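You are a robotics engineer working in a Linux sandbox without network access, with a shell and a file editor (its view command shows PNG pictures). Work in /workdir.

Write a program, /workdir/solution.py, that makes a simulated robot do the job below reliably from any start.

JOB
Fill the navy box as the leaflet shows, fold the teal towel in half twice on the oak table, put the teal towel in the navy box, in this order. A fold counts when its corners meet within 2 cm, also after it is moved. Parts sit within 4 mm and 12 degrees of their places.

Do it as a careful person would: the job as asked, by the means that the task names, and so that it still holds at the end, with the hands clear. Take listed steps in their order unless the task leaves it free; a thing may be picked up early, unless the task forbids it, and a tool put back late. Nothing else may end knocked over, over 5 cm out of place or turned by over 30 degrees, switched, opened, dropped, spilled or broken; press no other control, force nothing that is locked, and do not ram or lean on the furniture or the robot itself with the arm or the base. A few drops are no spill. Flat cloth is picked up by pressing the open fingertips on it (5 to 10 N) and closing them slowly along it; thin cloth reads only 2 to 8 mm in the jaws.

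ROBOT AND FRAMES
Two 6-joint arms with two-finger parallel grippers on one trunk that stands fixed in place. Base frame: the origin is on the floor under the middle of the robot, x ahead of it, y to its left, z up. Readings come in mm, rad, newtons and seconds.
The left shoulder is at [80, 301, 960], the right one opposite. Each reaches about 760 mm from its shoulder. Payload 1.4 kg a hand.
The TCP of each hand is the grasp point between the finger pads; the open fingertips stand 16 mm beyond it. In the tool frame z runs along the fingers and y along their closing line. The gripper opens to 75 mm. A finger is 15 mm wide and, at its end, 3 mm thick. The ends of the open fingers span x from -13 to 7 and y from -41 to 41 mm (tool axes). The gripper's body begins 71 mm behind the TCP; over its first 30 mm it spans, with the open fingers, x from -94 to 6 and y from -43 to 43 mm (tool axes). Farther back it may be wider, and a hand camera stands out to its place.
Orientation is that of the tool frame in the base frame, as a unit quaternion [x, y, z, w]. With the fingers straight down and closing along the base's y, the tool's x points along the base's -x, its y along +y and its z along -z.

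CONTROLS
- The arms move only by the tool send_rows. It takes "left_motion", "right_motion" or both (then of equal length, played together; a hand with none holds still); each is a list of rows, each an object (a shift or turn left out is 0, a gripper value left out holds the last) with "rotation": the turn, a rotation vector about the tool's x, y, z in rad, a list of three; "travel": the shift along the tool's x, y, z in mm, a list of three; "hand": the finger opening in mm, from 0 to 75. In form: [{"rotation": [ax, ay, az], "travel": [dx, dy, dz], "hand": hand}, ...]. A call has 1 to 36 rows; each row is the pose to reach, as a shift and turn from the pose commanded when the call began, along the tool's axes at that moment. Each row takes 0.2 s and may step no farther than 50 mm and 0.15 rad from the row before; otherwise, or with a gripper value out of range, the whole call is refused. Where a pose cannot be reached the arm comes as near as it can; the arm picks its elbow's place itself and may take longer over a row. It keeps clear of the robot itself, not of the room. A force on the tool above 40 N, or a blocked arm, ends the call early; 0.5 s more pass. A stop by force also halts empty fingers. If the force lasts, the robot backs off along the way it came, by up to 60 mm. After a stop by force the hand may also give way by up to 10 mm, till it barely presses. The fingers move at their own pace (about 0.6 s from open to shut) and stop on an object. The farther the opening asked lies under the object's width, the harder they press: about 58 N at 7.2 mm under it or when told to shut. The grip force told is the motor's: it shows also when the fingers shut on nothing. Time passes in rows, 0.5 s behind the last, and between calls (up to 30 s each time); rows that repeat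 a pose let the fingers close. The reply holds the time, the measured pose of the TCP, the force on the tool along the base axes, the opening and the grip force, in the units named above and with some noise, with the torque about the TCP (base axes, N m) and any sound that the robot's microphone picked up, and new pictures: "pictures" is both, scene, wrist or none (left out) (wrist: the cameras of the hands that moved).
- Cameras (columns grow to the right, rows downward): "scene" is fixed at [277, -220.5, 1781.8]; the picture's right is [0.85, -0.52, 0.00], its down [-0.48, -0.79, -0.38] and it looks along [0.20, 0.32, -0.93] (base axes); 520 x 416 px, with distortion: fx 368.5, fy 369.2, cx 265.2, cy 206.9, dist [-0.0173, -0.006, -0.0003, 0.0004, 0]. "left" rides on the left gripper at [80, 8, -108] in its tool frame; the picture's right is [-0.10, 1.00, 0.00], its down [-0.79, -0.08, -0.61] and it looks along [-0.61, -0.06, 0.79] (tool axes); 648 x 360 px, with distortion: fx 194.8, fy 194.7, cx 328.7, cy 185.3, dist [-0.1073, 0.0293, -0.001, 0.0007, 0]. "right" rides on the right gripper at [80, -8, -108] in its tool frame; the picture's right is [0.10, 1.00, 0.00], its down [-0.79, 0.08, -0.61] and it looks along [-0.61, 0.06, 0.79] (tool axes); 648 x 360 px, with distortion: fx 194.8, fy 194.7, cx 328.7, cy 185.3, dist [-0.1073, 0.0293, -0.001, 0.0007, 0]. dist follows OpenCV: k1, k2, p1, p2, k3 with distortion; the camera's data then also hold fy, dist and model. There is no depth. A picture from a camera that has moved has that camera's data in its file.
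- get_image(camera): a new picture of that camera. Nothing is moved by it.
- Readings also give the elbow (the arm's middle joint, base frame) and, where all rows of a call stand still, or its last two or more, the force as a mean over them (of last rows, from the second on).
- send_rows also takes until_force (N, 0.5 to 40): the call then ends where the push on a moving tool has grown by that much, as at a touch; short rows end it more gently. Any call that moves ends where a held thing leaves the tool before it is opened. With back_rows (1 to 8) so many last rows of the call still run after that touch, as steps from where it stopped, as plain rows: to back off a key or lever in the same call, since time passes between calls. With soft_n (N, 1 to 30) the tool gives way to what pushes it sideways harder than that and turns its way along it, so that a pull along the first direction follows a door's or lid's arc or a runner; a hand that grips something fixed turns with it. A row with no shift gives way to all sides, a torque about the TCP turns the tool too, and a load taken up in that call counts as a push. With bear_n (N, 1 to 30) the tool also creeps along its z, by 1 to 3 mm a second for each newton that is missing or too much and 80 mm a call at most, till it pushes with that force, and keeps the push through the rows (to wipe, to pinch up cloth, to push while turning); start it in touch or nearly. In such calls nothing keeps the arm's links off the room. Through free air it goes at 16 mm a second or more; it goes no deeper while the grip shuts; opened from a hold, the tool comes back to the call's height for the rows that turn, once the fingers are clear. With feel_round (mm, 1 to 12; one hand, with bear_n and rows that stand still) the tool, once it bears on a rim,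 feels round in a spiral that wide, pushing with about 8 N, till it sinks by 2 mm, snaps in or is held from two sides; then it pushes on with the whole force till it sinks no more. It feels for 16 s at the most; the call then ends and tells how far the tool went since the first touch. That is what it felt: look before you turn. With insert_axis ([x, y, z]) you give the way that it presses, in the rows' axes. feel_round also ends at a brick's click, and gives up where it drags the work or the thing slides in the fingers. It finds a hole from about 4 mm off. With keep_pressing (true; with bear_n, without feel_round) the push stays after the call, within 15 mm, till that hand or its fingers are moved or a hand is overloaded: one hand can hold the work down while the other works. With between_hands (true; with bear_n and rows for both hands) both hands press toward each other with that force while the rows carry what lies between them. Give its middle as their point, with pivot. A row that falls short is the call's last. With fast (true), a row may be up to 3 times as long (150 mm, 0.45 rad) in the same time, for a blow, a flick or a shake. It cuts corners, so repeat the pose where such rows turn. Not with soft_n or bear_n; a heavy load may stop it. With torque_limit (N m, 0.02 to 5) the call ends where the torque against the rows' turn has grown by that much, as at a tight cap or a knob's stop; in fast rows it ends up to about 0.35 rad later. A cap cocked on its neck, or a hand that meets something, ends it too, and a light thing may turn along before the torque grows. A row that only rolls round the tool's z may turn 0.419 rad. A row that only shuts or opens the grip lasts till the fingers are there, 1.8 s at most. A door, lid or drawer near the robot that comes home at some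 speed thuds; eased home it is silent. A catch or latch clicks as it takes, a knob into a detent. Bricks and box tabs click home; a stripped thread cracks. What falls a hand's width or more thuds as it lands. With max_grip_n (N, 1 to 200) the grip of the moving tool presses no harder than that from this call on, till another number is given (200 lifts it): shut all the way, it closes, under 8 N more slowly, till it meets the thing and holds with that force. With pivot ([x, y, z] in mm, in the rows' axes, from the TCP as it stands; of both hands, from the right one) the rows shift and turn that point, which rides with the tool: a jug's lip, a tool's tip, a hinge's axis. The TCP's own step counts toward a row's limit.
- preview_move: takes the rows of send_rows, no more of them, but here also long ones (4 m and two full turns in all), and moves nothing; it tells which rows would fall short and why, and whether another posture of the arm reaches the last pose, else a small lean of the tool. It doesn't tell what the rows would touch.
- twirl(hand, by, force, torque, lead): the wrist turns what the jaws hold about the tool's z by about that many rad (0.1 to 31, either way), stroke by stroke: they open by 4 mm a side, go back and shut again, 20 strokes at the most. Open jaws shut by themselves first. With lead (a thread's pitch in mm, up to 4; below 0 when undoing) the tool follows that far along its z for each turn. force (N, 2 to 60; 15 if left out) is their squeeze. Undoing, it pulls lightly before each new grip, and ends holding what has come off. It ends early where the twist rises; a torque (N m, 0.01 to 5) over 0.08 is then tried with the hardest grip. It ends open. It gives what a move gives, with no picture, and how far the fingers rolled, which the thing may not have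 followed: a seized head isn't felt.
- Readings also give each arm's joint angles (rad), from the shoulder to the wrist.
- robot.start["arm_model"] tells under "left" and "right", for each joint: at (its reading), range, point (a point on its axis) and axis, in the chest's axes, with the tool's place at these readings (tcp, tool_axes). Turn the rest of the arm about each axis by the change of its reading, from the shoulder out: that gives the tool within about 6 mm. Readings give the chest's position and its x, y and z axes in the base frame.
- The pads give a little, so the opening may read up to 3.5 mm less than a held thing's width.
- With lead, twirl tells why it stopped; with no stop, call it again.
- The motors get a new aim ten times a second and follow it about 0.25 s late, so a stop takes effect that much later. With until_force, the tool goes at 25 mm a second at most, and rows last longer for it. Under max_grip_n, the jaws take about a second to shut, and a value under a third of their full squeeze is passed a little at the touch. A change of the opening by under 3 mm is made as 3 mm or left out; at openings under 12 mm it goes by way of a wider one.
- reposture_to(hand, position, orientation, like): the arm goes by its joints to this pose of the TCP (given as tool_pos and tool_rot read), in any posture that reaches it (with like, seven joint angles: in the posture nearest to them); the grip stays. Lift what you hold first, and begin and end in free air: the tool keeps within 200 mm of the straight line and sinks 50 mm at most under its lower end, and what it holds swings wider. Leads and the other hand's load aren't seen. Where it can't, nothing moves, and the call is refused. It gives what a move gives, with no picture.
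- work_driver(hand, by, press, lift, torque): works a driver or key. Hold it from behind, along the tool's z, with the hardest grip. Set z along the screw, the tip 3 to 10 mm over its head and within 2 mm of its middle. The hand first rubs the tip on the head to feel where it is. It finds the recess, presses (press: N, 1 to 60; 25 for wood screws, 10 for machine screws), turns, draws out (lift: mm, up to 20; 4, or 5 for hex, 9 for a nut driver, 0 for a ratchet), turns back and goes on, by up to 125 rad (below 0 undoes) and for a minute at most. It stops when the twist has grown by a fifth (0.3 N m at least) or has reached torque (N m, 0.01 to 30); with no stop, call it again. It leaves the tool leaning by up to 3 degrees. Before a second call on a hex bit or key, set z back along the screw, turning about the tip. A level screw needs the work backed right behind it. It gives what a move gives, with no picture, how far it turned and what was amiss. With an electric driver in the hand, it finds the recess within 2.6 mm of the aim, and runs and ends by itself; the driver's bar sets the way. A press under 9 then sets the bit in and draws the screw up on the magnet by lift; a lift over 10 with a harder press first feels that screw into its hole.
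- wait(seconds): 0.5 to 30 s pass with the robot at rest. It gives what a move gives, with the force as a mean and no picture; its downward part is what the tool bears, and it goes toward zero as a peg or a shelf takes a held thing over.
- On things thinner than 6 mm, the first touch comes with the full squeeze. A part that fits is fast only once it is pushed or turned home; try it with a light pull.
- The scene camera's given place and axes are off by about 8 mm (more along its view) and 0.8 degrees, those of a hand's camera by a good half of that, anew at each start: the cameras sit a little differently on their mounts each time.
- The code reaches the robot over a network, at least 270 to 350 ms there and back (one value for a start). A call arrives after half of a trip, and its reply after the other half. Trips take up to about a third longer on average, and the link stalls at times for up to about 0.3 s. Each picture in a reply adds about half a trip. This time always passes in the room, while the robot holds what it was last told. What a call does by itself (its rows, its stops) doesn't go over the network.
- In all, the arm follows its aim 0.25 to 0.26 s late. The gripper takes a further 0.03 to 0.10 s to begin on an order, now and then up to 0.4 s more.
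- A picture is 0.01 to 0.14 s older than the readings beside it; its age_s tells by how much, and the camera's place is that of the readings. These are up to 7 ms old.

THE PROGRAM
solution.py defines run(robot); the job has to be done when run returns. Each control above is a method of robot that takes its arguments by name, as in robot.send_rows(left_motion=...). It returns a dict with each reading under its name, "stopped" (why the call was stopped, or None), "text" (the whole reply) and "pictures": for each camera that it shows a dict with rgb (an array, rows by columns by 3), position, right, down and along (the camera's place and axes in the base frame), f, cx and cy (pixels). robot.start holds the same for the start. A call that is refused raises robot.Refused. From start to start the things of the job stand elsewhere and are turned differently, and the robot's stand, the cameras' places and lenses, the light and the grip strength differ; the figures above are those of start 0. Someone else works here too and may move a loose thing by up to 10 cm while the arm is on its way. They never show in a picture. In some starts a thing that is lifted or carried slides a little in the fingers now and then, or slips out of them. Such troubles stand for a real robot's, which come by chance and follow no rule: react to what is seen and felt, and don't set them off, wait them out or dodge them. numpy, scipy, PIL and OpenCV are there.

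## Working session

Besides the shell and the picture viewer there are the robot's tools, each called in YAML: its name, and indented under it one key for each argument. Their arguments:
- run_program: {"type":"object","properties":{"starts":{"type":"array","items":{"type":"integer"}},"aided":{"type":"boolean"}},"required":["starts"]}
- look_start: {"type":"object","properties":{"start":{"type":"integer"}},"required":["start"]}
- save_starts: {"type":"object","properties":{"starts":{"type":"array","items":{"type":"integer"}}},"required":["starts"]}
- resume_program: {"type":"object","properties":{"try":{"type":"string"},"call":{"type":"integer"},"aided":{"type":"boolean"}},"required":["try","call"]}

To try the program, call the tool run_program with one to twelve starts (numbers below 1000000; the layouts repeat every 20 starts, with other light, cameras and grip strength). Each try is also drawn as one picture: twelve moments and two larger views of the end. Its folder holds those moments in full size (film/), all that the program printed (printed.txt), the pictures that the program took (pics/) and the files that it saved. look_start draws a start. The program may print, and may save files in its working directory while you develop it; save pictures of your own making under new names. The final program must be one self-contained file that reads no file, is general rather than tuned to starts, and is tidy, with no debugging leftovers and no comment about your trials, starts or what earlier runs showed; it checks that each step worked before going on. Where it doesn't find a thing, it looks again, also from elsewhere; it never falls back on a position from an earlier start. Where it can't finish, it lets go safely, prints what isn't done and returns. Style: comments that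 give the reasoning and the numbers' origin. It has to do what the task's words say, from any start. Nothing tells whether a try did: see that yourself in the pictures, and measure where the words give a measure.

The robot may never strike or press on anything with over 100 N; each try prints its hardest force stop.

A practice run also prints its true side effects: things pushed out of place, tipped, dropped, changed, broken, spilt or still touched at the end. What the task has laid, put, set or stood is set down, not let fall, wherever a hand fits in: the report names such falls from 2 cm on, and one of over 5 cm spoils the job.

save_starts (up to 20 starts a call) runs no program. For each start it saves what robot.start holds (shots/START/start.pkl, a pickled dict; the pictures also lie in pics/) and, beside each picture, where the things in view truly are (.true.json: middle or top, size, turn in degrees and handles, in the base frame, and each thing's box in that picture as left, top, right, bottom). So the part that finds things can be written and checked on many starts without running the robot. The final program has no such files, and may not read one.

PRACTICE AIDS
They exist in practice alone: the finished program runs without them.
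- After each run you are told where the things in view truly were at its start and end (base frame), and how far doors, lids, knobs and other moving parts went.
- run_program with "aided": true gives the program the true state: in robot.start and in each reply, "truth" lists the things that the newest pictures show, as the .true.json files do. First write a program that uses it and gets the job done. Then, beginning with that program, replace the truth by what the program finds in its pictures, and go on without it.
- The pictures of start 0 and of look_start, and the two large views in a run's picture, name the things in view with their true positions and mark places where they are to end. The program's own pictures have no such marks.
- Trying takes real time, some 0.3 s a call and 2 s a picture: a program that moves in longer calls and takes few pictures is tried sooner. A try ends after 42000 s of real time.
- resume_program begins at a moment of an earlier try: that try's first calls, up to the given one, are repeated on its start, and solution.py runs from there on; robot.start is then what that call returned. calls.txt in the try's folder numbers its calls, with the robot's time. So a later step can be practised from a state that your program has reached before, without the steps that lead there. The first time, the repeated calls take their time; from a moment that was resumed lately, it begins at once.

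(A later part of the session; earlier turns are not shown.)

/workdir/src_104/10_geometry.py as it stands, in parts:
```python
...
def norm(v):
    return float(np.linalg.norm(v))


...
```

run_program:
  starts: [376,377,378,379,380,381,382,383,384,385,386,387]

```text
start 376: the program ran to its end; ended at 718 s after 387 calls; force stops 0; side effects: none; picture: runs/105_start376/film.png
truly, at the start (base frame, mm): white gift ball middle [692.0, 350.0, 761.0], turned -152.0 degrees; yellow gift ball middle [616.0, 491.0, 761.0], turned 177.0 degrees; pink gift ball middle [372.0, 510.0, 761.0], turned -47.0 degrees; orange golf tee middle [319.0, 345.0, 781.0], turned -90.0 degrees; orange golf tee middle [354.0, 346.0, 781.0], turned -90.0 degrees; orange golf tee middle [390.0, 346.0, 781.0], turned -90.0 degrees; orange golf tee middle [426.0, 346.0, 781.0], turned -90.0 degrees; silver pitch repairer middle [474.0, 345.0, 782.0], turned -90.0 degrees; red ball marker middle [524.0, 345.0, 766.0], turned -90.0 degrees; teal towel middle [473.0, 55.0, 743.0], its own corners [[328.0, 252.0, 743.0], [331.0, -129.0, 743.0], [609.0, -136.0, 743.0], [606.0, 244.0, 745.0]], 100% lying open; oak table top [590.0, 50.0, 740.0], turned -90.0 degrees; navy box top [511.0, -285.0, 746.0], turned -90.0 degrees; wooden stock block middle [425.0, 382.0, 751.0], turned -90.0 degrees; navy box middle [450.0, -285.0, 757.0], turned -90.0 degrees
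truly, at the end (base frame, mm): white gift ball middle [377.0, -210.0, 777.0], turned 76.0 degrees; yellow gift ball middle [377.0, -285.0, 777.0], turned 13.0 degrees; pink gift ball middle [377.0, -360.0, 777.0], turned 130.0 degrees; orange golf tee middle [319.0, -274.0, 781.0], turned -127.0 degrees; orange golf tee middle [319.0, -244.0, 781.0], turned -118.0 degrees; orange golf tee middle [317.0, -212.0, 781.0], turned -112.0 degrees; orange golf tee middle [319.0, -181.0, 781.0], turned -101.0 degrees; silver pitch repairer middle [318.0, -318.0, 782.0], turned -90.0 degrees; red ball marker middle [318.0, -373.0, 766.0], turned -89.0 degrees; teal towel middle [508.0, -296.0, 759.0], its own corners [[436.0, -208.0, 754.0], [429.0, -211.0, 764.0], [432.0, -218.0, 772.0], [441.0, -218.0, 749.0]], 27% lying open; oak table top [590.0, 50.0, 740.0], turned -90.0 degrees; navy box top [511.0, -285.0, 746.0], turned -90.0 degrees; wooden stock block middle [421.0, 384.0, 751.0], turned -90.0 degrees; navy box middle [450.0, -285.0, 757.0], turned -90.0 degrees
Done.

start 377: the program ran to its end; ended at 713 s after 364 calls; force stops 0; side effects: none; picture: runs/105_start377/film.png
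truly, at the start (base frame, mm): white gift ball middle [366.0, 292.0, 761.0], turned -100.0 degrees; yellow gift ball middle [589.0, 487.0, 761.0], turned 61.0 degrees; pink gift ball middle [456.0, 527.0, 761.0], turned -142.0 degrees; orange golf tee middle [443.0, 314.0, 781.0], turned -85.0 degrees; orange golf tee middle [478.0, 318.0, 781.0], turned -85.0 degrees; orange golf tee middle [514.0, 321.0, 781.0], turned -85.0 degrees; orange golf tee middle [550.0, 324.0, 781.0], turned -85.0 degrees; silver pitch repairer middle [597.0, 327.0, 782.0], turned -85.0 degrees; red ball marker middle [647.0, 331.0, 766.0], turned -85.0 degrees; teal towel middle [576.0, 66.0, 743.0], its own corners [[437.0, 267.0, 743.0], [428.0, -114.0, 743.0], [706.0, -130.0, 743.0], [715.0, 251.0, 745.0]], 100% lying open; oak table top [690.0, 50.0, 740.0], turned -90.0 degrees; navy box top [611.0, -285.0, 746.0], turned -90.0 degrees; navy box middle [550.0, -285.0, 757.0], turned -90.0 degrees; wooden stock block middle [545.0, 360.0, 751.0], turned -85.0 degrees
truly, at the end (base frame, mm): white gift ball middle [477.0, -210.0, 777.0], turned -96.0 degrees; yellow gift ball middle [477.0, -285.0, 777.0], turned 43.0 degrees; pink gift ball middle [477.0, -360.0, 777.0], turned 174.0 degrees; orange golf tee middle [418.0, -275.0, 781.0], turned -152.0 degrees; orange golf tee middle [417.0, -243.0, 781.0], turned -143.0 degrees; orange golf tee middle [418.0, -212.0, 781.0], turned -135.0 degrees; orange golf tee middle [419.0, -181.0, 781.0], turned -117.0 degrees; silver pitch repairer middle [418.0, -317.0, 782.0], turned -90.0 degrees; red ball marker middle [418.0, -371.0, 766.0], turned -89.0 degrees; teal towel middle [613.0, -290.0, 759.0], its own corners [[534.0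, -212.0, 755.0], [524.0, -219.0, 763.0], [525.0, -217.0, 770.0], [540.0, -218.0, 749.0]], 28% lying open; oak table top [690.0, 50.0, 740.0], turned -90.0 degrees; navy box top [611.0, -285.0, 746.0], turned -90.0 degrees; navy box middle [550.0, -285.0, 757.0], turned -90.0 degrees; wooden stock block middle [540.0, 362.0, 751.0], turned -85.0 degrees
Done.

start 378: the program ran to its end; ended at 750 s after 395 calls; force stops 0; side effects: none; picture: runs/105_start378/film.png
truly, at the start (base frame, mm): white gift ball middle [493.0, 465.0, 761.0], turned 170.0 degrees; yellow gift ball middle [663.0, 346.0, 761.0], turned 80.0 degrees; pink gift ball middle [360.0, 454.0, 761.0], turned -113.0 degrees; orange golf tee middle [369.0, 295.0, 781.0], turned -90.0 degrees; orange golf tee middle [404.0, 296.0, 781.0], turned -90.0 degrees; orange golf tee middle [440.0, 296.0, 781.0], turned -90.0 degrees; orange golf tee middle [476.0, 296.0, 781.0], turned -90.0 degrees; silver pitch repairer middle [524.0, 295.0, 782.0], turned -90.0 degrees; red ball marker middle [574.0, 295.0, 766.0], turned -90.0 degrees; teal towel middle [468.0, 21.0, 743.0], its own corners [[301.0, 200.0, 743.0], [348.0, -178.0, 743.0], [626.0, -153.0, 743.0], [578.0, 224.0, 745.0]], 100% lying open; oak table top [640.0, 0.0, 740.0], turned -90.0 degrees; navy box top [561.0, -335.0, 746.0], turned -90.0 degrees; wooden stock block middle [475.0, 332.0, 751.0], turned -90.0 degrees; navy box middle [500.0, -335.0, 757.0], turned -90.0 degrees
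truly, at the end (base frame, mm): white gift ball middle [427.0, -260.0, 777.0], turned -29.0 degrees; yellow gift ball middle [427.0, -335.0, 777.0], turned -55.0 degrees; pink gift ball middle [427.0, -410.0, 777.0], turned 61.0 degrees; orange golf tee middle [368.0, -325.0, 781.0], turned -136.0 degrees; orange golf tee middle [368.0, -294.0, 781.0], turned -129.0 degrees; orange golf tee middle [368.0, -262.0, 781.0], turned -119.0 degrees; orange golf tee middle [369.0, -231.0, 781.0], turned -116.0 degrees; silver pitch repairer middle [368.0, -367.0, 782.0], turned -90.0 degrees; red ball marker middle [367.0, -422.0, 766.0], turned -90.0 degrees; teal towel middle [556.0, -343.0, 759.0], its own corners [[482.0, -255.0, 754.0], [476.0, -260.0, 764.0], [479.0, -268.0, 771.0], [485.0, -267.0, 749.0]], 27% lying open; oak table top [640.0, 0.0, 740.0], turned -90.0 degrees; navy box top [561.0, -335.0, 746.0], turned -90.0 degrees; navy box middle [500.0, -335.0, 757.0], turned -90.0 degrees; wooden stock block middle [472.0, 336.0, 751.0], turned -90.0 degrees
Done.

start 379: the program ran to its end; ended at 720 s after 373 calls; force stops 0; side effects: none; picture: runs/105_start379/film.png
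truly, at the start (base frame, mm): white gift ball middle [636.0, 490.0, 761.0], turned 135.0 degrees; yellow gift ball middle [420.0, 573.0, 761.0], turned -119.0 degrees; pink gift ball middle [538.0, 363.0, 761.0], turned -115.0 degrees; orange golf tee middle [230.0, 382.0, 781.0], turned -87.0 degrees; orange golf tee middle [265.0, 385.0, 781.0], turned -87.0 degrees; orange golf tee middle [301.0, 387.0, 781.0], turned -87.0 degrees; orange golf tee middle [337.0, 388.0, 781.0], turned -87.0 degrees; silver pitch repairer middle [385.0, 390.0, 782.0], turned -87.0 degrees; red ball marker middle [435.0, 392.0, 766.0], turned -87.0 degrees; teal towel middle [389.0, 139.0, 743.0], its own corners [[238.0, 331.0, 743.0], [253.0, -49.0, 743.0], [531.0, -48.0, 743.0], [516.0, 332.0, 745.0]], 100% lying open; oak table top [540.0, 100.0, 740.0], turned -90.0 degrees; navy box top [461.0, -235.0, 746.0], turned -90.0 degrees; navy box middle [400.0, -235.0, 757.0], turned -90.0 degrees; wooden stock block middle [334.0, 425.0, 751.0], turned -87.0 degrees
truly, at the end (base frame, mm): white gift ball middle [327.0, -160.0, 777.0], turned -2.0 degrees; yellow gift ball middle [327.0, -235.0, 777.0], turned 79.0 degrees; pink gift ball middle [327.0, -310.0, 777.0], turned 98.0 degrees; orange golf tee middle [266.0, -227.0, 781.0], turned -75.0 degrees; orange golf tee middle [267.0, -193.0, 781.0], turned -95.0 degrees; orange golf tee middle [269.0, -162.0, 781.0], turned -116.0 degrees; orange golf tee middle [269.0, -131.0, 781.0], turned -105.0 degrees; silver pitch repairer middle [268.0, -268.0, 782.0], turned -90.0 degrees; red ball marker middle [268.0, -321.0, 766.0], turned -90.0 degrees; teal towel middle [460.0, -244.0, 759.0], its own corners [[384.0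, -167.0, 754.0], [379.0, -166.0, 767.0], [372.0, -174.0, 769.0], [386.0, -169.0, 749.0]], 28% lying open; oak table top [540.0, 100.0, 740.0], turned -90.0 degrees; navy box top [461.0, -235.0, 746.0], turned -90.0 degrees; wooden stock block middle [333.0, 425.0, 751.0], turned -87.0 degrees; navy box middle [400.0, -235.0, 757.0], turned -90.0 degrees
Done.

start 380: the program ran to its end; ended at 715 s after 370 calls; force stops 0; side effects: none; picture: runs/105_start380/film.png
truly, at the start (base frame, mm): white gift ball middle [735.0, 385.0, 761.0], turned 12.0 degrees; yellow gift ball middle [394.0, 487.0, 761.0], turned -163.0 degrees; pink gift ball middle [489.0, 522.0, 761.0], turned -95.0 degrees; orange golf tee middle [384.0, 335.0, 781.0], turned -91.0 degrees; orange golf tee middle [419.0, 336.0, 781.0], turned -91.0 degrees; orange golf tee middle [455.0, 335.0, 781.0], turned -91.0 degrees; orange golf tee middle [491.0, 335.0, 781.0], turned -91.0 degrees; silver pitch repairer middle [539.0, 333.0, 782.0], turned -91.0 degrees; red ball marker middle [589.0, 333.0, 766.0], turned -91.0 degrees; teal towel middle [502.0, 53.0, 743.0], its own corners [[360.0, 252.0, 743.0], [357.0, -129.0, 743.0], [635.0, -141.0, 743.0], [638.0, 240.0, 745.0]], 100% lying open; oak table top [690.0, 50.0, 740.0], turned -90.0 degrees; navy box top [611.0, -285.0, 746.0], turned -90.0 degrees; wooden stock block middle [491.0, 372.0, 751.0], turned -91.0 degrees; navy box middle [550.0, -285.0, 757.0], turned -90.0 degrees
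truly, at the end (base frame, mm): white gift ball middle [477.0, -210.0, 777.0], turned -126.0 degrees; yellow gift ball middle [477.0, -285.0, 777.0], turned 24.0 degrees; pink gift ball middle [477.0, -360.0, 777.0], turned 85.0 degrees; orange golf tee middle [418.0, -275.0, 781.0], turned -123.0 degrees; orange golf tee middle [419.0, -243.0, 781.0], turned -111.0 degrees; orange golf tee middle [417.0, -212.0, 781.0], turned -114.0 degrees; orange golf tee middle [419.0, -181.0, 781.0], turned -105.0 degrees; silver pitch repairer middle [418.0, -318.0, 782.0], turned -90.0 degrees; red ball marker middle [417.0, -372.0, 766.0], turned -90.0 degrees; teal towel middle [614.0, -298.0, 759.0], its own corners [[536.0, -214.0, 754.0], [537.0, -215.0, 765.0], [541.0, -218.0, 771.0], [541.0, -224.0, 749.0]], 27% lying open; oak table top [690.0, 50.0, 740.0], turned -90.0 degrees; navy box top [611.0, -285.0, 746.0], turned -90.0 degrees; wooden stock block middle [489.0, 376.0, 751.0], turned -91.0 degrees; navy box middle [550.0, -285.0, 757.0], turned -90.0 degrees
Done.

start 381: the program ran to its end; ended at 784 s after 396 calls; force stops 0; side effects: none; picture: runs/105_start381/film.png
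truly, at the start (base frame, mm): white gift ball middle [305.0, 432.0, 761.0], turned 110.0 degrees; yellow gift ball middle [629.0, 479.0, 761.0], turned 8.0 degrees; pink gift ball middle [480.0, 465.0, 773.0], turned -180.0 degrees; orange golf tee middle [369.0, 395.0, 781.0], turned -90.0 degrees; orange golf tee middle [404.0, 396.0, 781.0], turned -90.0 degrees; orange golf tee middle [440.0, 396.0, 781.0], turned -90.0 degrees; orange golf tee middle [476.0, 396.0, 781.0], turned -90.0 degrees; silver pitch repairer middle [524.0, 395.0, 782.0], turned -90.0 degrees; red ball marker middle [574.0, 395.0, 766.0], turned -90.0 degrees; teal towel middle [525.0, 139.0, 743.0], its own corners [[379.0, 335.0, 743.0], [383.0, -45.0, 743.0], [662.0, -53.0, 743.0], [658.0, 328.0, 745.0]], 100% lying open; oak table top [640.0, 100.0, 740.0], turned -90.0 degrees; navy box top [561.0, -235.0, 746.0], turned -90.0 degrees; navy box middle [500.0, -235.0, 757.0], turned -90.0 degrees; wooden stock block middle [475.0, 432.0, 751.0], turned -90.0 degrees
truly, at the end (base frame, mm): white gift ball middle [428.0, -159.0, 777.0], turned -34.0 degrees; yellow gift ball middle [428.0, -234.0, 777.0], turned -140.0 degrees; pink gift ball middle [427.0, -309.0, 777.0], turned 51.0 degrees; orange golf tee middle [368.0, -224.0, 781.0], turned -124.0 degrees; orange golf tee middle [370.0, -192.0, 781.0], turned -114.0 degrees; orange golf tee middle [370.0, -161.0, 781.0], turned -79.0 degrees; orange golf tee middle [371.0, -130.0, 781.0], turned -105.0 degrees; silver pitch repairer middle [370.0, -266.0, 782.0], turned -90.0 degrees; red ball marker middle [369.0, -322.0, 766.0], turned -90.0 degrees; teal towel middle [564.0, -247.0, 759.0], its own corners [[494.0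, -162.0, 755.0], [498.0, -151.0, 764.0], [497.0, -161.0, 771.0], [496.0, -166.0, 749.0]], 27% lying open; oak table top [640.0, 100.0, 740.0], turned -90.0 degrees; navy box top [562.0, -235.0, 746.0], turned -90.0 degrees; wooden stock block middle [473.0, 436.0, 751.0], turned -90.0 degrees; navy box middle [501.0, -235.0, 757.0], turned -90.0 degrees
Done.

start 382: the program ran to its end; ended at 698 s after 367 calls; force stops 0; side effects: none; picture: runs/105_start382/film.png
truly, at the start (base frame, mm): white gift ball middle [267.0, 434.0, 761.0], turned -61.0 degrees; yellow gift ball middle [591.0, 507.0, 761.0], turned -176.0 degrees; pink gift ball middle [339.0, 548.0, 761.0], turned 150.0 degrees; orange golf tee middle [350.0, 321.0, 781.0], turned -92.0 degrees; orange golf tee middle [386.0, 322.0, 781.0], turned -92.0 degrees; orange golf tee middle [422.0, 320.0, 781.0], turned -92.0 degrees; orange golf tee middle [458.0, 319.0, 781.0], turned -92.0 degrees; silver pitch repairer middle [506.0, 317.0, 782.0], turned -92.0 degrees; red ball marker middle [556.0, 315.0, 766.0], turned -92.0 degrees; teal towel middle [381.0, 89.0, 743.0], its own corners [[245.0, 292.0, 743.0], [230.0, -88.0, 743.0], [508.0, -109.0, 743.0], [523.0, 271.0, 745.0]], 100% lying open; oak table top [540.0, 50.0, 740.0], turned -90.0 degrees; navy box top [461.0, -285.0, 746.0], turned -90.0 degrees; wooden stock block middle [458.0, 356.0, 751.0], turned -92.0 degrees; navy box middle [400.0, -285.0, 757.0], turned -90.0 degrees
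truly, at the end (base frame, mm): white gift ball middle [327.0, -210.0, 777.0], turned 114.0 degrees; yellow gift ball middle [327.0, -285.0, 777.0], turned 39.0 degrees; pink gift ball middle [327.0, -360.0, 777.0], turned -31.0 degrees; orange golf tee middle [269.0, -275.0, 781.0], turned -86.0 degrees; orange golf tee middle [269.0, -245.0, 781.0], turned -135.0 degrees; orange golf tee middle [269.0, -214.0, 781.0], turned -123.0 degrees; orange golf tee middle [269.0, -183.0, 781.0], turned -113.0 degrees; silver pitch repairer middle [268.0, -317.0, 782.0], turned -90.0 degrees; red ball marker middle [268.0, -371.0, 766.0], turned -90.0 degrees; teal towel middle [455.0, -289.0, 759.0], its own corners [[375.0, -208.0, 755.0], [381.0, -210.0, 768.0], [371.0, -218.0, 771.0], [376.0, -216.0, 749.0]], 27% lying open; oak table top [540.0, 50.0, 740.0], turned -90.0 degrees; navy box top [461.0, -285.0, 746.0], turned -90.0 degrees; navy box middle [400.0, -285.0, 757.0], turned -90.0 degrees; wooden stock block middle [454.0, 360.0, 751.0], turned -92.0 degrees
Done.

start 383: the program ran to its end; ended at 711 s after 364 calls; force stops 0; side effects: none; picture: runs/105_start383/film.png
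truly, at the start (base frame, mm): white gift ball middle [634.0, 341.0, 761.0], turned -126.0 degrees; yellow gift ball middle [635.0, 433.0, 761.0], turned 81.0 degrees; pink gift ball middle [538.0, 486.0, 761.0], turned 173.0 degrees; orange golf tee middle [349.0, 337.0, 781.0], turned -92.0 degrees; orange golf tee middle [384.0, 337.0, 781.0], turned -92.0 degrees; orange golf tee middle [420.0, 335.0, 781.0], turned -92.0 degrees; orange golf tee middle [456.0, 334.0, 781.0], turned -92.0 degrees; silver pitch repairer middle [504.0, 331.0, 782.0], turned -92.0 degrees; red ball marker middle [554.0, 329.0, 766.0], turned -92.0 degrees; teal towel middle [476.0, 81.0, 743.0], its own corners [[322.0, 271.0, 743.0], [342.0, -109.0, 743.0], [620.0, -105.0, 743.0], [601.0, 275.0, 745.0]], 100% lying open; oak table top [640.0, 50.0, 740.0], turned -90.0 degrees; navy box top [561.0, -285.0, 746.0], turned -90.0 degrees; navy box middle [500.0, -285.0, 757.0], turned -90.0 degrees; wooden stock block middle [457.0, 370.0, 751.0], turned -92.0 degrees
truly, at the end (base frame, mm): white gift ball middle [427.0, -210.0, 777.0], turned 103.0 degrees; yellow gift ball middle [427.0, -285.0, 777.0], turned -68.0 degrees; pink gift ball middle [427.0, -360.0, 777.0], turned 0.0 degrees; orange golf tee middle [367.0, -274.0, 781.0], turned -129.0 degrees; orange golf tee middle [368.0, -244.0, 781.0], turned -129.0 degrees; orange golf tee middle [367.0, -214.0, 781.0], turned -115.0 degrees; orange golf tee middle [367.0, -182.0, 781.0], turned -99.0 degrees; silver pitch repairer middle [368.0, -318.0, 782.0], turned -90.0 degrees; red ball marker middle [367.0, -373.0, 766.0], turned -90.0 degrees; teal towel middle [553.0, -291.0, 759.0], its own corners [[473.0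, -216.0, 754.0], [467.0, -218.0, 766.0], [463.0, -225.0, 769.0], [477.0, -219.0, 749.0]], 27% lying open; oak table top [640.0, 50.0, 740.0], turned -90.0 degrees; navy box top [561.0, -285.0, 746.0], turned -90.0 degrees; wooden stock block middle [453.0, 371.0, 751.0], turned -92.0 degrees; navy box middle [500.0, -285.0, 757.0], turned -90.0 degrees
Done.

start 384: the program ran to its end; ended at 736 s after 383 calls; force stops 0; side effects: none; picture: runs/105_start384/film.png
truly, at the start (base frame, mm): white gift ball middle [363.0, 558.0, 761.0], turned 81.0 degrees; yellow gift ball middle [232.0, 397.0, 761.0], turned -93.0 degrees; pink gift ball middle [465.0, 548.0, 761.0], turned 68.0 degrees; orange golf tee middle [297.0, 391.0, 781.0], turned -98.0 degrees; orange golf tee middle [332.0, 387.0, 781.0], turned -98.0 degrees; orange golf tee middle [368.0, 383.0, 781.0], turned -98.0 degrees; orange golf tee middle [403.0, 378.0, 781.0], turned -98.0 degrees; silver pitch repairer middle [451.0, 370.0, 782.0], turned -98.0 degrees; red ball marker middle [500.0, 364.0, 766.0], turned -98.0 degrees; teal towel middle [363.0, 115.0, 743.0], its own corners [[207.0, 303.0, 743.0], [231.0, -76.0, 743.0], [510.0, -69.0, 743.0], [485.0, 311.0, 745.0]], 100% lying open; oak table top [540.0, 100.0, 740.0], turned -90.0 degrees; navy box top [461.0, -235.0, 746.0], turned -90.0 degrees; wooden stock block middle [407.0, 414.0, 751.0], turned -98.0 degrees; navy box middle [400.0, -235.0, 757.0], turned -90.0 degrees; leaflet middle [702.0, 101.0, 873.0], turned -86.0 degrees
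truly, at the end (base frame, mm): white gift ball middle [327.0, -160.0, 777.0], turned -79.0 degrees; yellow gift ball middle [327.0, -235.0, 777.0], turned 114.0 degrees; pink gift ball middle [327.0, -310.0, 777.0], turned -105.0 degrees; orange golf tee middle [267.0, -225.0, 781.0], turned -77.0 degrees; orange golf tee middle [267.0, -193.0, 781.0], turned -156.0 degrees; orange golf tee middle [269.0, -162.0, 781.0], turned -110.0 degrees; orange golf tee middle [268.0, -131.0, 781.0], turned -106.0 degrees; silver pitch repairer middle [267.0, -268.0, 782.0], turned -90.0 degrees; red ball marker middle [267.0, -323.0, 766.0], turned -90.0 degrees; teal towel middle [467.0, -245.0, 759.0], its own corners [[397.0, -154.0, 754.0], [394.0, -157.0, 766.0], [397.0, -161.0, 771.0], [396.0, -167.0, 749.0]], 27% lying open; oak table top [540.0, 100.0, 740.0], turned -90.0 degrees; navy box top [461.0, -235.0, 746.0], turned -90.0 degrees; wooden stock block middle [406.0, 416.0, 751.0], turned -98.0 degrees; navy box middle [400.0, -235.0, 757.0], turned -90.0 degrees
Done.

start 385: the program ran to its end; ended at 732 s after 383 calls; force stops 0; side effects: none; picture: runs/105_start385/film.png
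truly, at the start (base frame, mm): white gift ball middle [637.0, 289.0, 761.0], turned -104.0 degrees; yellow gift ball middle [678.0, 412.0, 761.0], turned -31.0 degrees; pink gift ball middle [405.0, 460.0, 761.0], turned -106.0 degrees; orange golf tee middle [369.0, 295.0, 781.0], turned -90.0 degrees; orange golf tee middle [404.0, 296.0, 781.0], turned -90.0 degrees; orange golf tee middle [440.0, 296.0, 781.0], turned -90.0 degrees; orange golf tee middle [476.0, 296.0, 781.0], turned -90.0 degrees; silver pitch repairer middle [524.0, 295.0, 782.0], turned -90.0 degrees; red ball marker middle [574.0, 295.0, 766.0], turned -90.0 degrees; teal towel middle [528.0, 9.0, 743.0], its own corners [[384.0, 207.0, 743.0], [385.0, -174.0, 743.0], [663.0, -183.0, 743.0], [662.0, 197.0, 745.0]], 100% lying open; oak table top [640.0, 0.0, 740.0], turned -90.0 degrees; navy box top [561.0, -335.0, 746.0], turned -90.0 degrees; navy box middle [500.0, -335.0, 757.0], turned -90.0 degrees; wooden stock block middle [475.0, 332.0, 751.0], turned -90.0 degrees
truly, at the end (base frame, mm): white gift ball middle [427.0, -260.0, 777.0], turned 118.0 degrees; yellow gift ball middle [427.0, -335.0, 777.0], turned 179.0 degrees; pink gift ball middle [427.0, -410.0, 777.0], turned 70.0 degrees; orange golf tee middle [369.0, -324.0, 781.0], turned -137.0 degrees; orange golf tee middle [369.0, -295.0, 781.0], turned -129.0 degrees; orange golf tee middle [368.0, -263.0, 781.0], turned -119.0 degrees; orange golf tee middle [369.0, -231.0, 781.0], turned -108.0 degrees; silver pitch repairer middle [368.0, -367.0, 782.0], turned -90.0 degrees; red ball marker middle [368.0, -421.0, 766.0], turned -90.0 degrees; teal towel middle [557.0, -347.0, 759.0], its own corners [[484.0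, -257.0, 754.0], [480.0, -263.0, 766.0], [480.0, -271.0, 771.0], [487.0, -269.0, 749.0]], 27% lying open; oak table top [640.0, 0.0, 740.0], turned -90.0 degrees; navy box top [561.0, -335.0, 746.0], turned -90.0 degrees; navy box middle [500.0, -335.0, 757.0], turned -90.0 degrees; wooden stock block middle [474.0, 335.0, 751.0], turned -90.0 degrees
Done.

start 386: the program ran to its end; ended at 715 s after 368 calls; force stops 0; side effects: none; picture: runs/105_start386/film.png
truly, at the start (base frame, mm): white gift ball middle [732.0, 383.0, 761.0], turned -121.0 degrees; yellow gift ball middle [488.0, 523.0, 761.0], turned -53.0 degrees; pink gift ball middle [414.0, 453.0, 761.0], turned 97.0 degrees; orange golf tee middle [369.0, 295.0, 781.0], turned -90.0 degrees; orange golf tee middle [404.0, 296.0, 781.0], turned -90.0 degrees; orange golf tee middle [440.0, 296.0, 781.0], turned -90.0 degrees; orange golf tee middle [476.0, 296.0, 781.0], turned -90.0 degrees; silver pitch repairer middle [524.0, 295.0, 782.0], turned -90.0 degrees; red ball marker middle [574.0, 295.0, 766.0], turned -90.0 degrees; teal towel middle [514.0, 6.0, 743.0], its own corners [[382.0, 212.0, 743.0], [360.0, -168.0, 743.0], [637.0, -194.0, 743.0], [659.0, 185.0, 745.0]], 100% lying open; oak table top [640.0, 0.0, 740.0], turned -90.0 degrees; navy box top [561.0, -335.0, 746.0], turned -90.0 degrees; wooden stock block middle [475.0, 332.0, 751.0], turned -90.0 degrees; navy box middle [500.0, -335.0, 757.0], turned -90.0 degrees
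truly, at the end (base frame, mm): white gift ball middle [427.0, -260.0, 777.0], turned 100.0 degrees; yellow gift ball middle [427.0, -335.0, 777.0], turned 122.0 degrees; pink gift ball middle [427.0, -410.0, 777.0], turned -79.0 degrees; orange golf tee middle [369.0, -326.0, 781.0], turned -133.0 degrees; orange golf tee middle [369.0, -294.0, 781.0], turned -118.0 degrees; orange golf tee middle [368.0, -263.0, 781.0], turned -115.0 degrees; orange golf tee middle [369.0, -231.0, 781.0], turned -105.0 degrees; silver pitch repairer middle [367.0, -367.0, 782.0], turned -90.0 degrees; red ball marker middle [367.0, -421.0, 766.0], turned -90.0 degrees; teal towel middle [574.0, -342.0, 759.0], its own corners [[518.0, -245.0, 754.0], [515.0, -246.0, 765.0], [517.0, -246.0, 771.0], [516.0, -252.0, 749.0]], 26% lying open; oak table top [640.0, 0.0, 740.0], turned -90.0 degrees; navy box top [561.0, -335.0, 746.0], turned -90.0 degrees; navy box middle [500.0, -335.0, 757.0], turned -90.0 degrees; wooden stock block middle [472.0, 334.0, 751.0], turned -90.0 degrees
Done.

start 387: the program ran to its end; ended at 668 s after 322 calls; force stops 0; side effects: none; picture: runs/105_start387/film.png
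truly, at the start (base frame, mm): white gift ball middle [679.0, 73.0, 761.0], turned -90.0 degrees; yellow gift ball middle [656.0, -32.0, 761.0], turned 56.0 degrees; pink gift ball middle [440.0, 84.0, 761.0], turned -15.0 degrees; orange golf tee middle [280.0, -72.0, 781.0], turned -88.0 degrees; orange golf tee middle [315.0, -70.0, 781.0], turned -88.0 degrees; orange golf tee middle [351.0, -68.0, 781.0], turned -88.0 degrees; orange golf tee middle [387.0, -67.0, 781.0], turned -88.0 degrees; silver pitch repairer middle [435.0, -66.0, 782.0], turned -88.0 degrees; red ball marker middle [485.0, -63.0, 766.0], turned -88.0 degrees; teal towel middle [434.0, -338.0, 743.0], its own corners [[302.0, -132.0, 743.0], [281.0, -513.0, 743.0], [559.0, -538.0, 743.0], [579.0, -158.0, 745.0]], 100% lying open; oak table top [590.0, -350.0, 740.0], turned -90.0 degrees; navy box top [511.0, -685.0, 746.0], turned -90.0 degrees; wooden stock block middle [384.0, -30.0, 751.0], turned -88.0 degrees; navy box middle [450.0, -685.0, 757.0], turned -90.0 degrees
truly, at the end (base frame, mm): white gift ball middle [376.0, -610.0, 777.0], turned 106.0 degrees; yellow gift ball middle [376.0, -685.0, 777.0], turned 63.0 degrees; pink gift ball middle [376.0, -760.0, 777.0], turned -67.0 degrees; orange golf tee middle [318.0, -675.0, 781.0], turned 139.0 degrees; orange golf tee middle [318.0, -645.0, 781.0], turned 173.0 degrees; orange golf tee middle [317.0, -613.0, 781.0], turned -178.0 degrees; orange golf tee middle [317.0, -582.0, 781.0], turned -177.0 degrees; silver pitch repairer middle [317.0, -717.0, 782.0], turned 90.0 degrees; teal towel middle [517.0, -695.0, 759.0], its own corners [[440.0, -609.0, 755.0], [444.0, -609.0, 767.0], [446.0, -613.0, 772.0],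 [445.0, -617.0, 749.0]], 27% lying open; oak table top [590.0, -350.0, 740.0], turned -90.0 degrees; navy box top [510.0, -685.0, 746.0], turned -90.0 degrees; navy box middle [449.0, -685.0, 757.0], turned -90.0 degrees
Done.
```

```bash
cd /workdir && python3 - <<'E'
import numpy as np, itertools
C={364:[[398,-149,754],[396,-156,766],[398,-157,772],[394,-162,749]],
365:[[503,-247,755],[498,-251,765],[499,-254,770],[500,-257,749]],
366:[[479,-266,754],[477,-263,767],[475,-271,769],[482,-272,749]],
367:[[426,-614,754],[426,-618,766],[429,-621,773],[431,-628,749]],
368:[[430,-202,754],[431,-205,767],[430,-217,773],[433,-214,749]],
369:[[429,-162,754],[429,-165,766],[424,-172,769],[429,-171,749]],
370:[[500,-255,755],[497,-255,767],[489,-265,770],[502,-263,749]],
371:[[451,-201,754],[450,-203,766],[443,-210,770],[451,-213,749]],
372:[[441,-153,755],[435,-157,766],[435,-162,772],[445,-159,749]],
373:[[479,-212,754],[475,-215,766],[469,-222,769],[481,-216,749]],
374:[[442,-205,754],[439,-217,765],[438,-218,771],[445,-214,749]],
375:[[388,-153,755],[391,-153,770],[386,-166,770],[390,-157,749]],
376:[[436,-208,754],[429,-211,764],[432,-218,772],[441,-218,749]],
377:[[534,-212,755],[524,-219,763],[525,-217,770],[540,-218,749]],
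378:[[482,-255,754],[476,-260,764],[479,-268,771],[485,-267,749]],
379:[[384,-167,754],[379,-166,767],[372,-174,769],[386,-169,749]],
380:[[536,-214,754],[537,-215,765],[541,-218,771],[541,-224,749]],
381:[[494,-162,755],[498,-151,764],[497,-161,771],[496,-166,749]],
382:[[375,-208,755],[381,-210,768],[371,-218,771],[376,-216,749]],
383:[[473,-216,754],[467,-218,766],[463,-225,769],[477,-219,749]],
384:[[397,-154,754],[394,-157,766],[397,-161,771],[396,-167,749]],
385:[[484,-257,754],[480,-263,766],[480,-271,771],[487,-269,749]],
386:[[518,-245,754],[515,-246,765],[517,-246,771],[516,-252,749]],
387:[[440,-609,755],[444,-609,767],[446,-613,772],[445,-617,749]]}
a=[];b=[]
for k,c in C.items():
    c=np.array(c,float)
    p=max(np.linalg.norm((u-v)[:2]) for u,v in itertools.combinations(c,2));q=max(np.linalg.norm(u-v) for u,v in itertools.combinations(c,2))
    a.append(p);b.append(q);print(k,round(p,1),round(q,1),np.ptp(c[:,2]),end=' | ')
print();print(min(a),max(a),np.mean(a),min(b),max(b))
E
head -5 runs/105_start381/calls.txt | cut -c1-250; grep -il "left the tool" runs/10[45]_start*/calls.txt; ls runs/105_start387/pics | grep png | tail -14 | tr '\n' ' '
```

```text
364 13.6 23.9 23.0 | 365 10.4 21.2 21.0 | 366 10.3 21.2 20.0 | 367 14.9 25.1 24.0 | 368 15.0 24.4 24.0 | 369 11.2 20.6 20.0 | 370 14.9 24.8 21.0 | 371 12.0 22.7 21.0 | 372 10.8 25.3 23.0 | 373 14.1 24.1 20.0 | 374 13.6 23.4 22.0 | 375 13.9 23.2 21.0 | 376 13.9 24.7 23.0 | 377 16.0 25.8 21.0 | 378 13.3 22.8 22.0 | 379 14.9 24.9 20.0 | 380 11.2 22.8 22.0 | 381 15.1 22.6 22.0 | 382 12.8 22.6 22.0 | 383 15.2 25.1 20.0 | 384 13.0 22.8 22.0 | 385 14.6 23.2 22.0 | 386 7.3 22.8 22.0 | 387 9.4 23.4 23.0 | 
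7.280109889280518 16.0312195418814 12.982296659716553 20.639767440550294 25.826343140289914
1 4.2 s send_rows
2 4.6 s get_image
3 9.5 s send_rows
4 9.9 s get_image
5 14.5 s send_rows
310_right.png 317_right.png 323_right.png 325_right.png 333_right.png 336_right.png 341_right.png 344_left.png 352_left.png 354_left.png 356_left.png 359_left.png 361_left.png 366_left.png 
```

View /workdir/runs/105_start387/film.png

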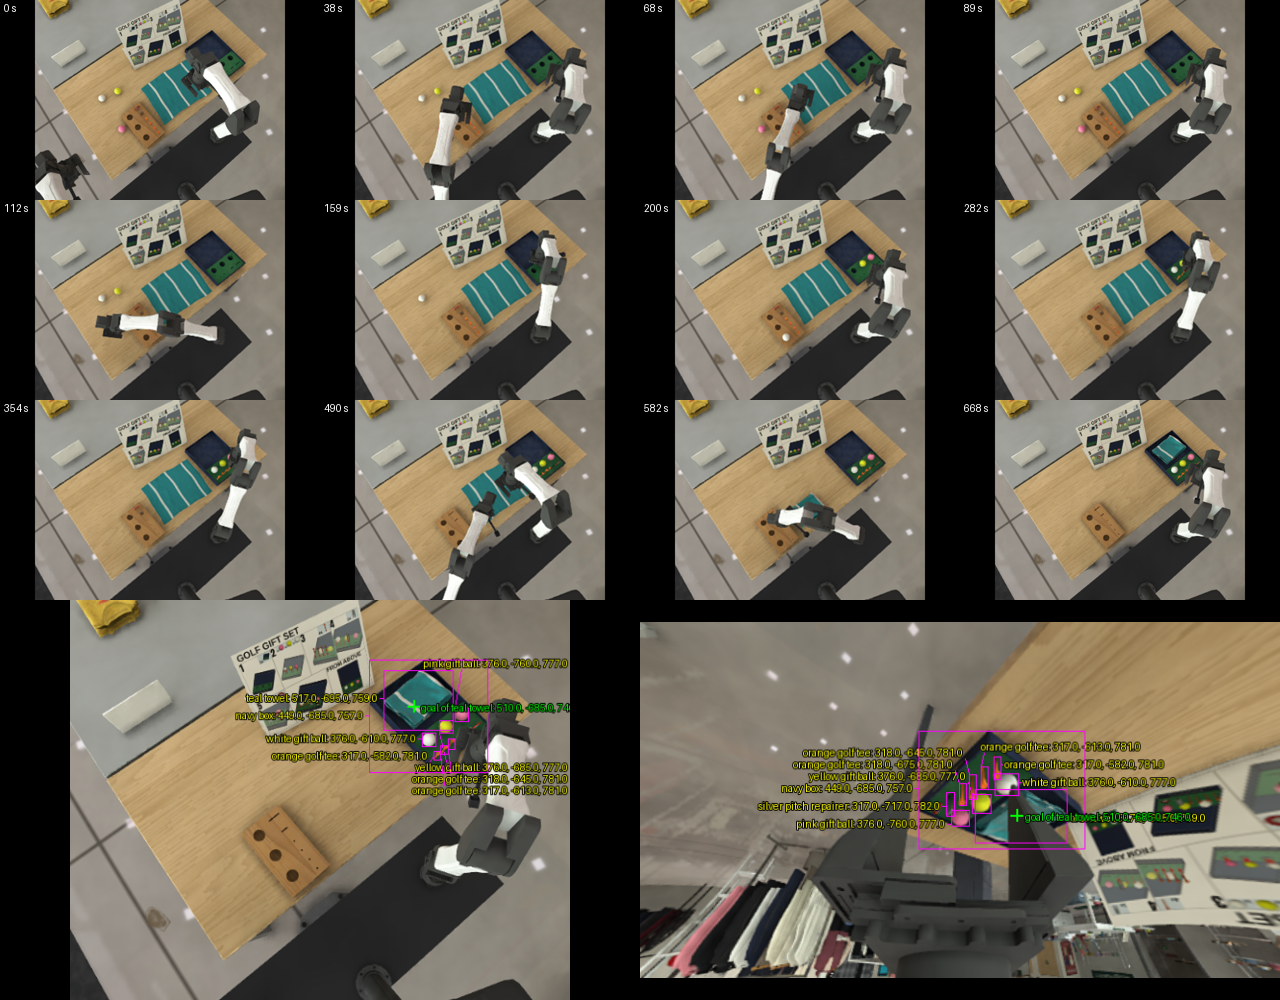

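```bash
cd /workdir && python3 - <<'E'
import cv2,numpy as np
a=cv2.imread('runs/105_start387/pics/341_right.png')
b=cv2.imread('runs/105_start387/film/10_582s.png');print(b.shape)
h,w=b.shape[:2]
c=b[int(h*.12):int(h*.47),int(w*.57):int(w*.88)]
c=cv2.resize(c,(int(c.shape[1]*540/c.shape[0]),540),interpolation=cv2.INTER_CUBIC)
cv2.imwrite('view/a.png',np.hstack([cv2.resize(a,None,fx=1.5,fy=1.5),c]))
E
python3 - <<'E'
import glob,collections
for d in sorted(glob.glob('/workdir/runs/10[45]_start*'))+sorted(glob.glob('/workdir/runs/09[89]_start*')):
    L=open(d+'/calls.txt').read().splitlines()
    s=int(d.split('start')[1]); ex=[l for l in L if len(l.split())>4]
    print(s%20,s,len(L),ex[:3],end='; ')
E
echo; grep -n -i -E "start [0-9]|trial|debug|open\(|pickle|truth|imwrite" solution.py | head; python3 -m pyflakes solution.py 2>&1 | head -3; cmp solution.py final_104.py && echo same
```

```text
(400, 640, 3)
4 364 395 []; 5 365 370 []; 6 366 376 []; 7 367 308 []; 8 368 389 []; 9 369 395 []; 10 370 365 []; 11 371 372 []; 12 372 383 []; 13 373 360 []; 14 374 388 []; 15 375 373 []; 16 376 387 []; 17 377 364 []; 18 378 395 []; 19 379 373 []; 0 380 370 []; 1 381 396 []; 2 382 367 []; 3 383 364 []; 4 384 383 []; 5 385 383 []; 6 386 368 []; 7 387 322 []; 0 340 383 []; 1 341 384 []; 2 342 373 []; 3 343 368 []; 4 344 435 []; 5 345 368 []; 6 346 367 []; 7 347 318 []; 8 348 365 []; 9 349 363 []; 10 350 372 []; 11 351 367 []; 12 352 365 []; 13 353 359 []; 14 354 370 []; 15 355 415 []; 16 356 370 []; 17 357 371 []; 18 358 373 []; 19 359 376 []; 0 360 375 []; 1 361 382 []; 2 362 372 []; 3 363 369 []; 
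python3.13: No module named pyflakes
same
```

View /workdir/view/a.png

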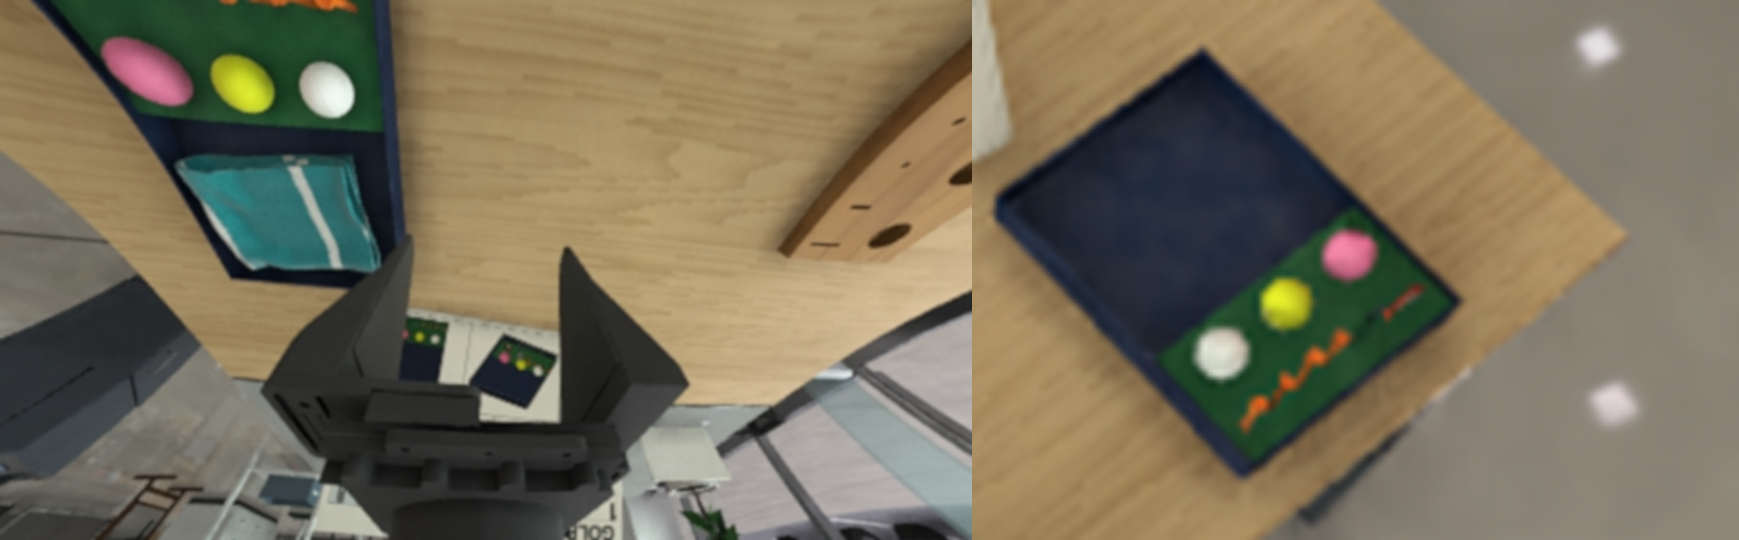

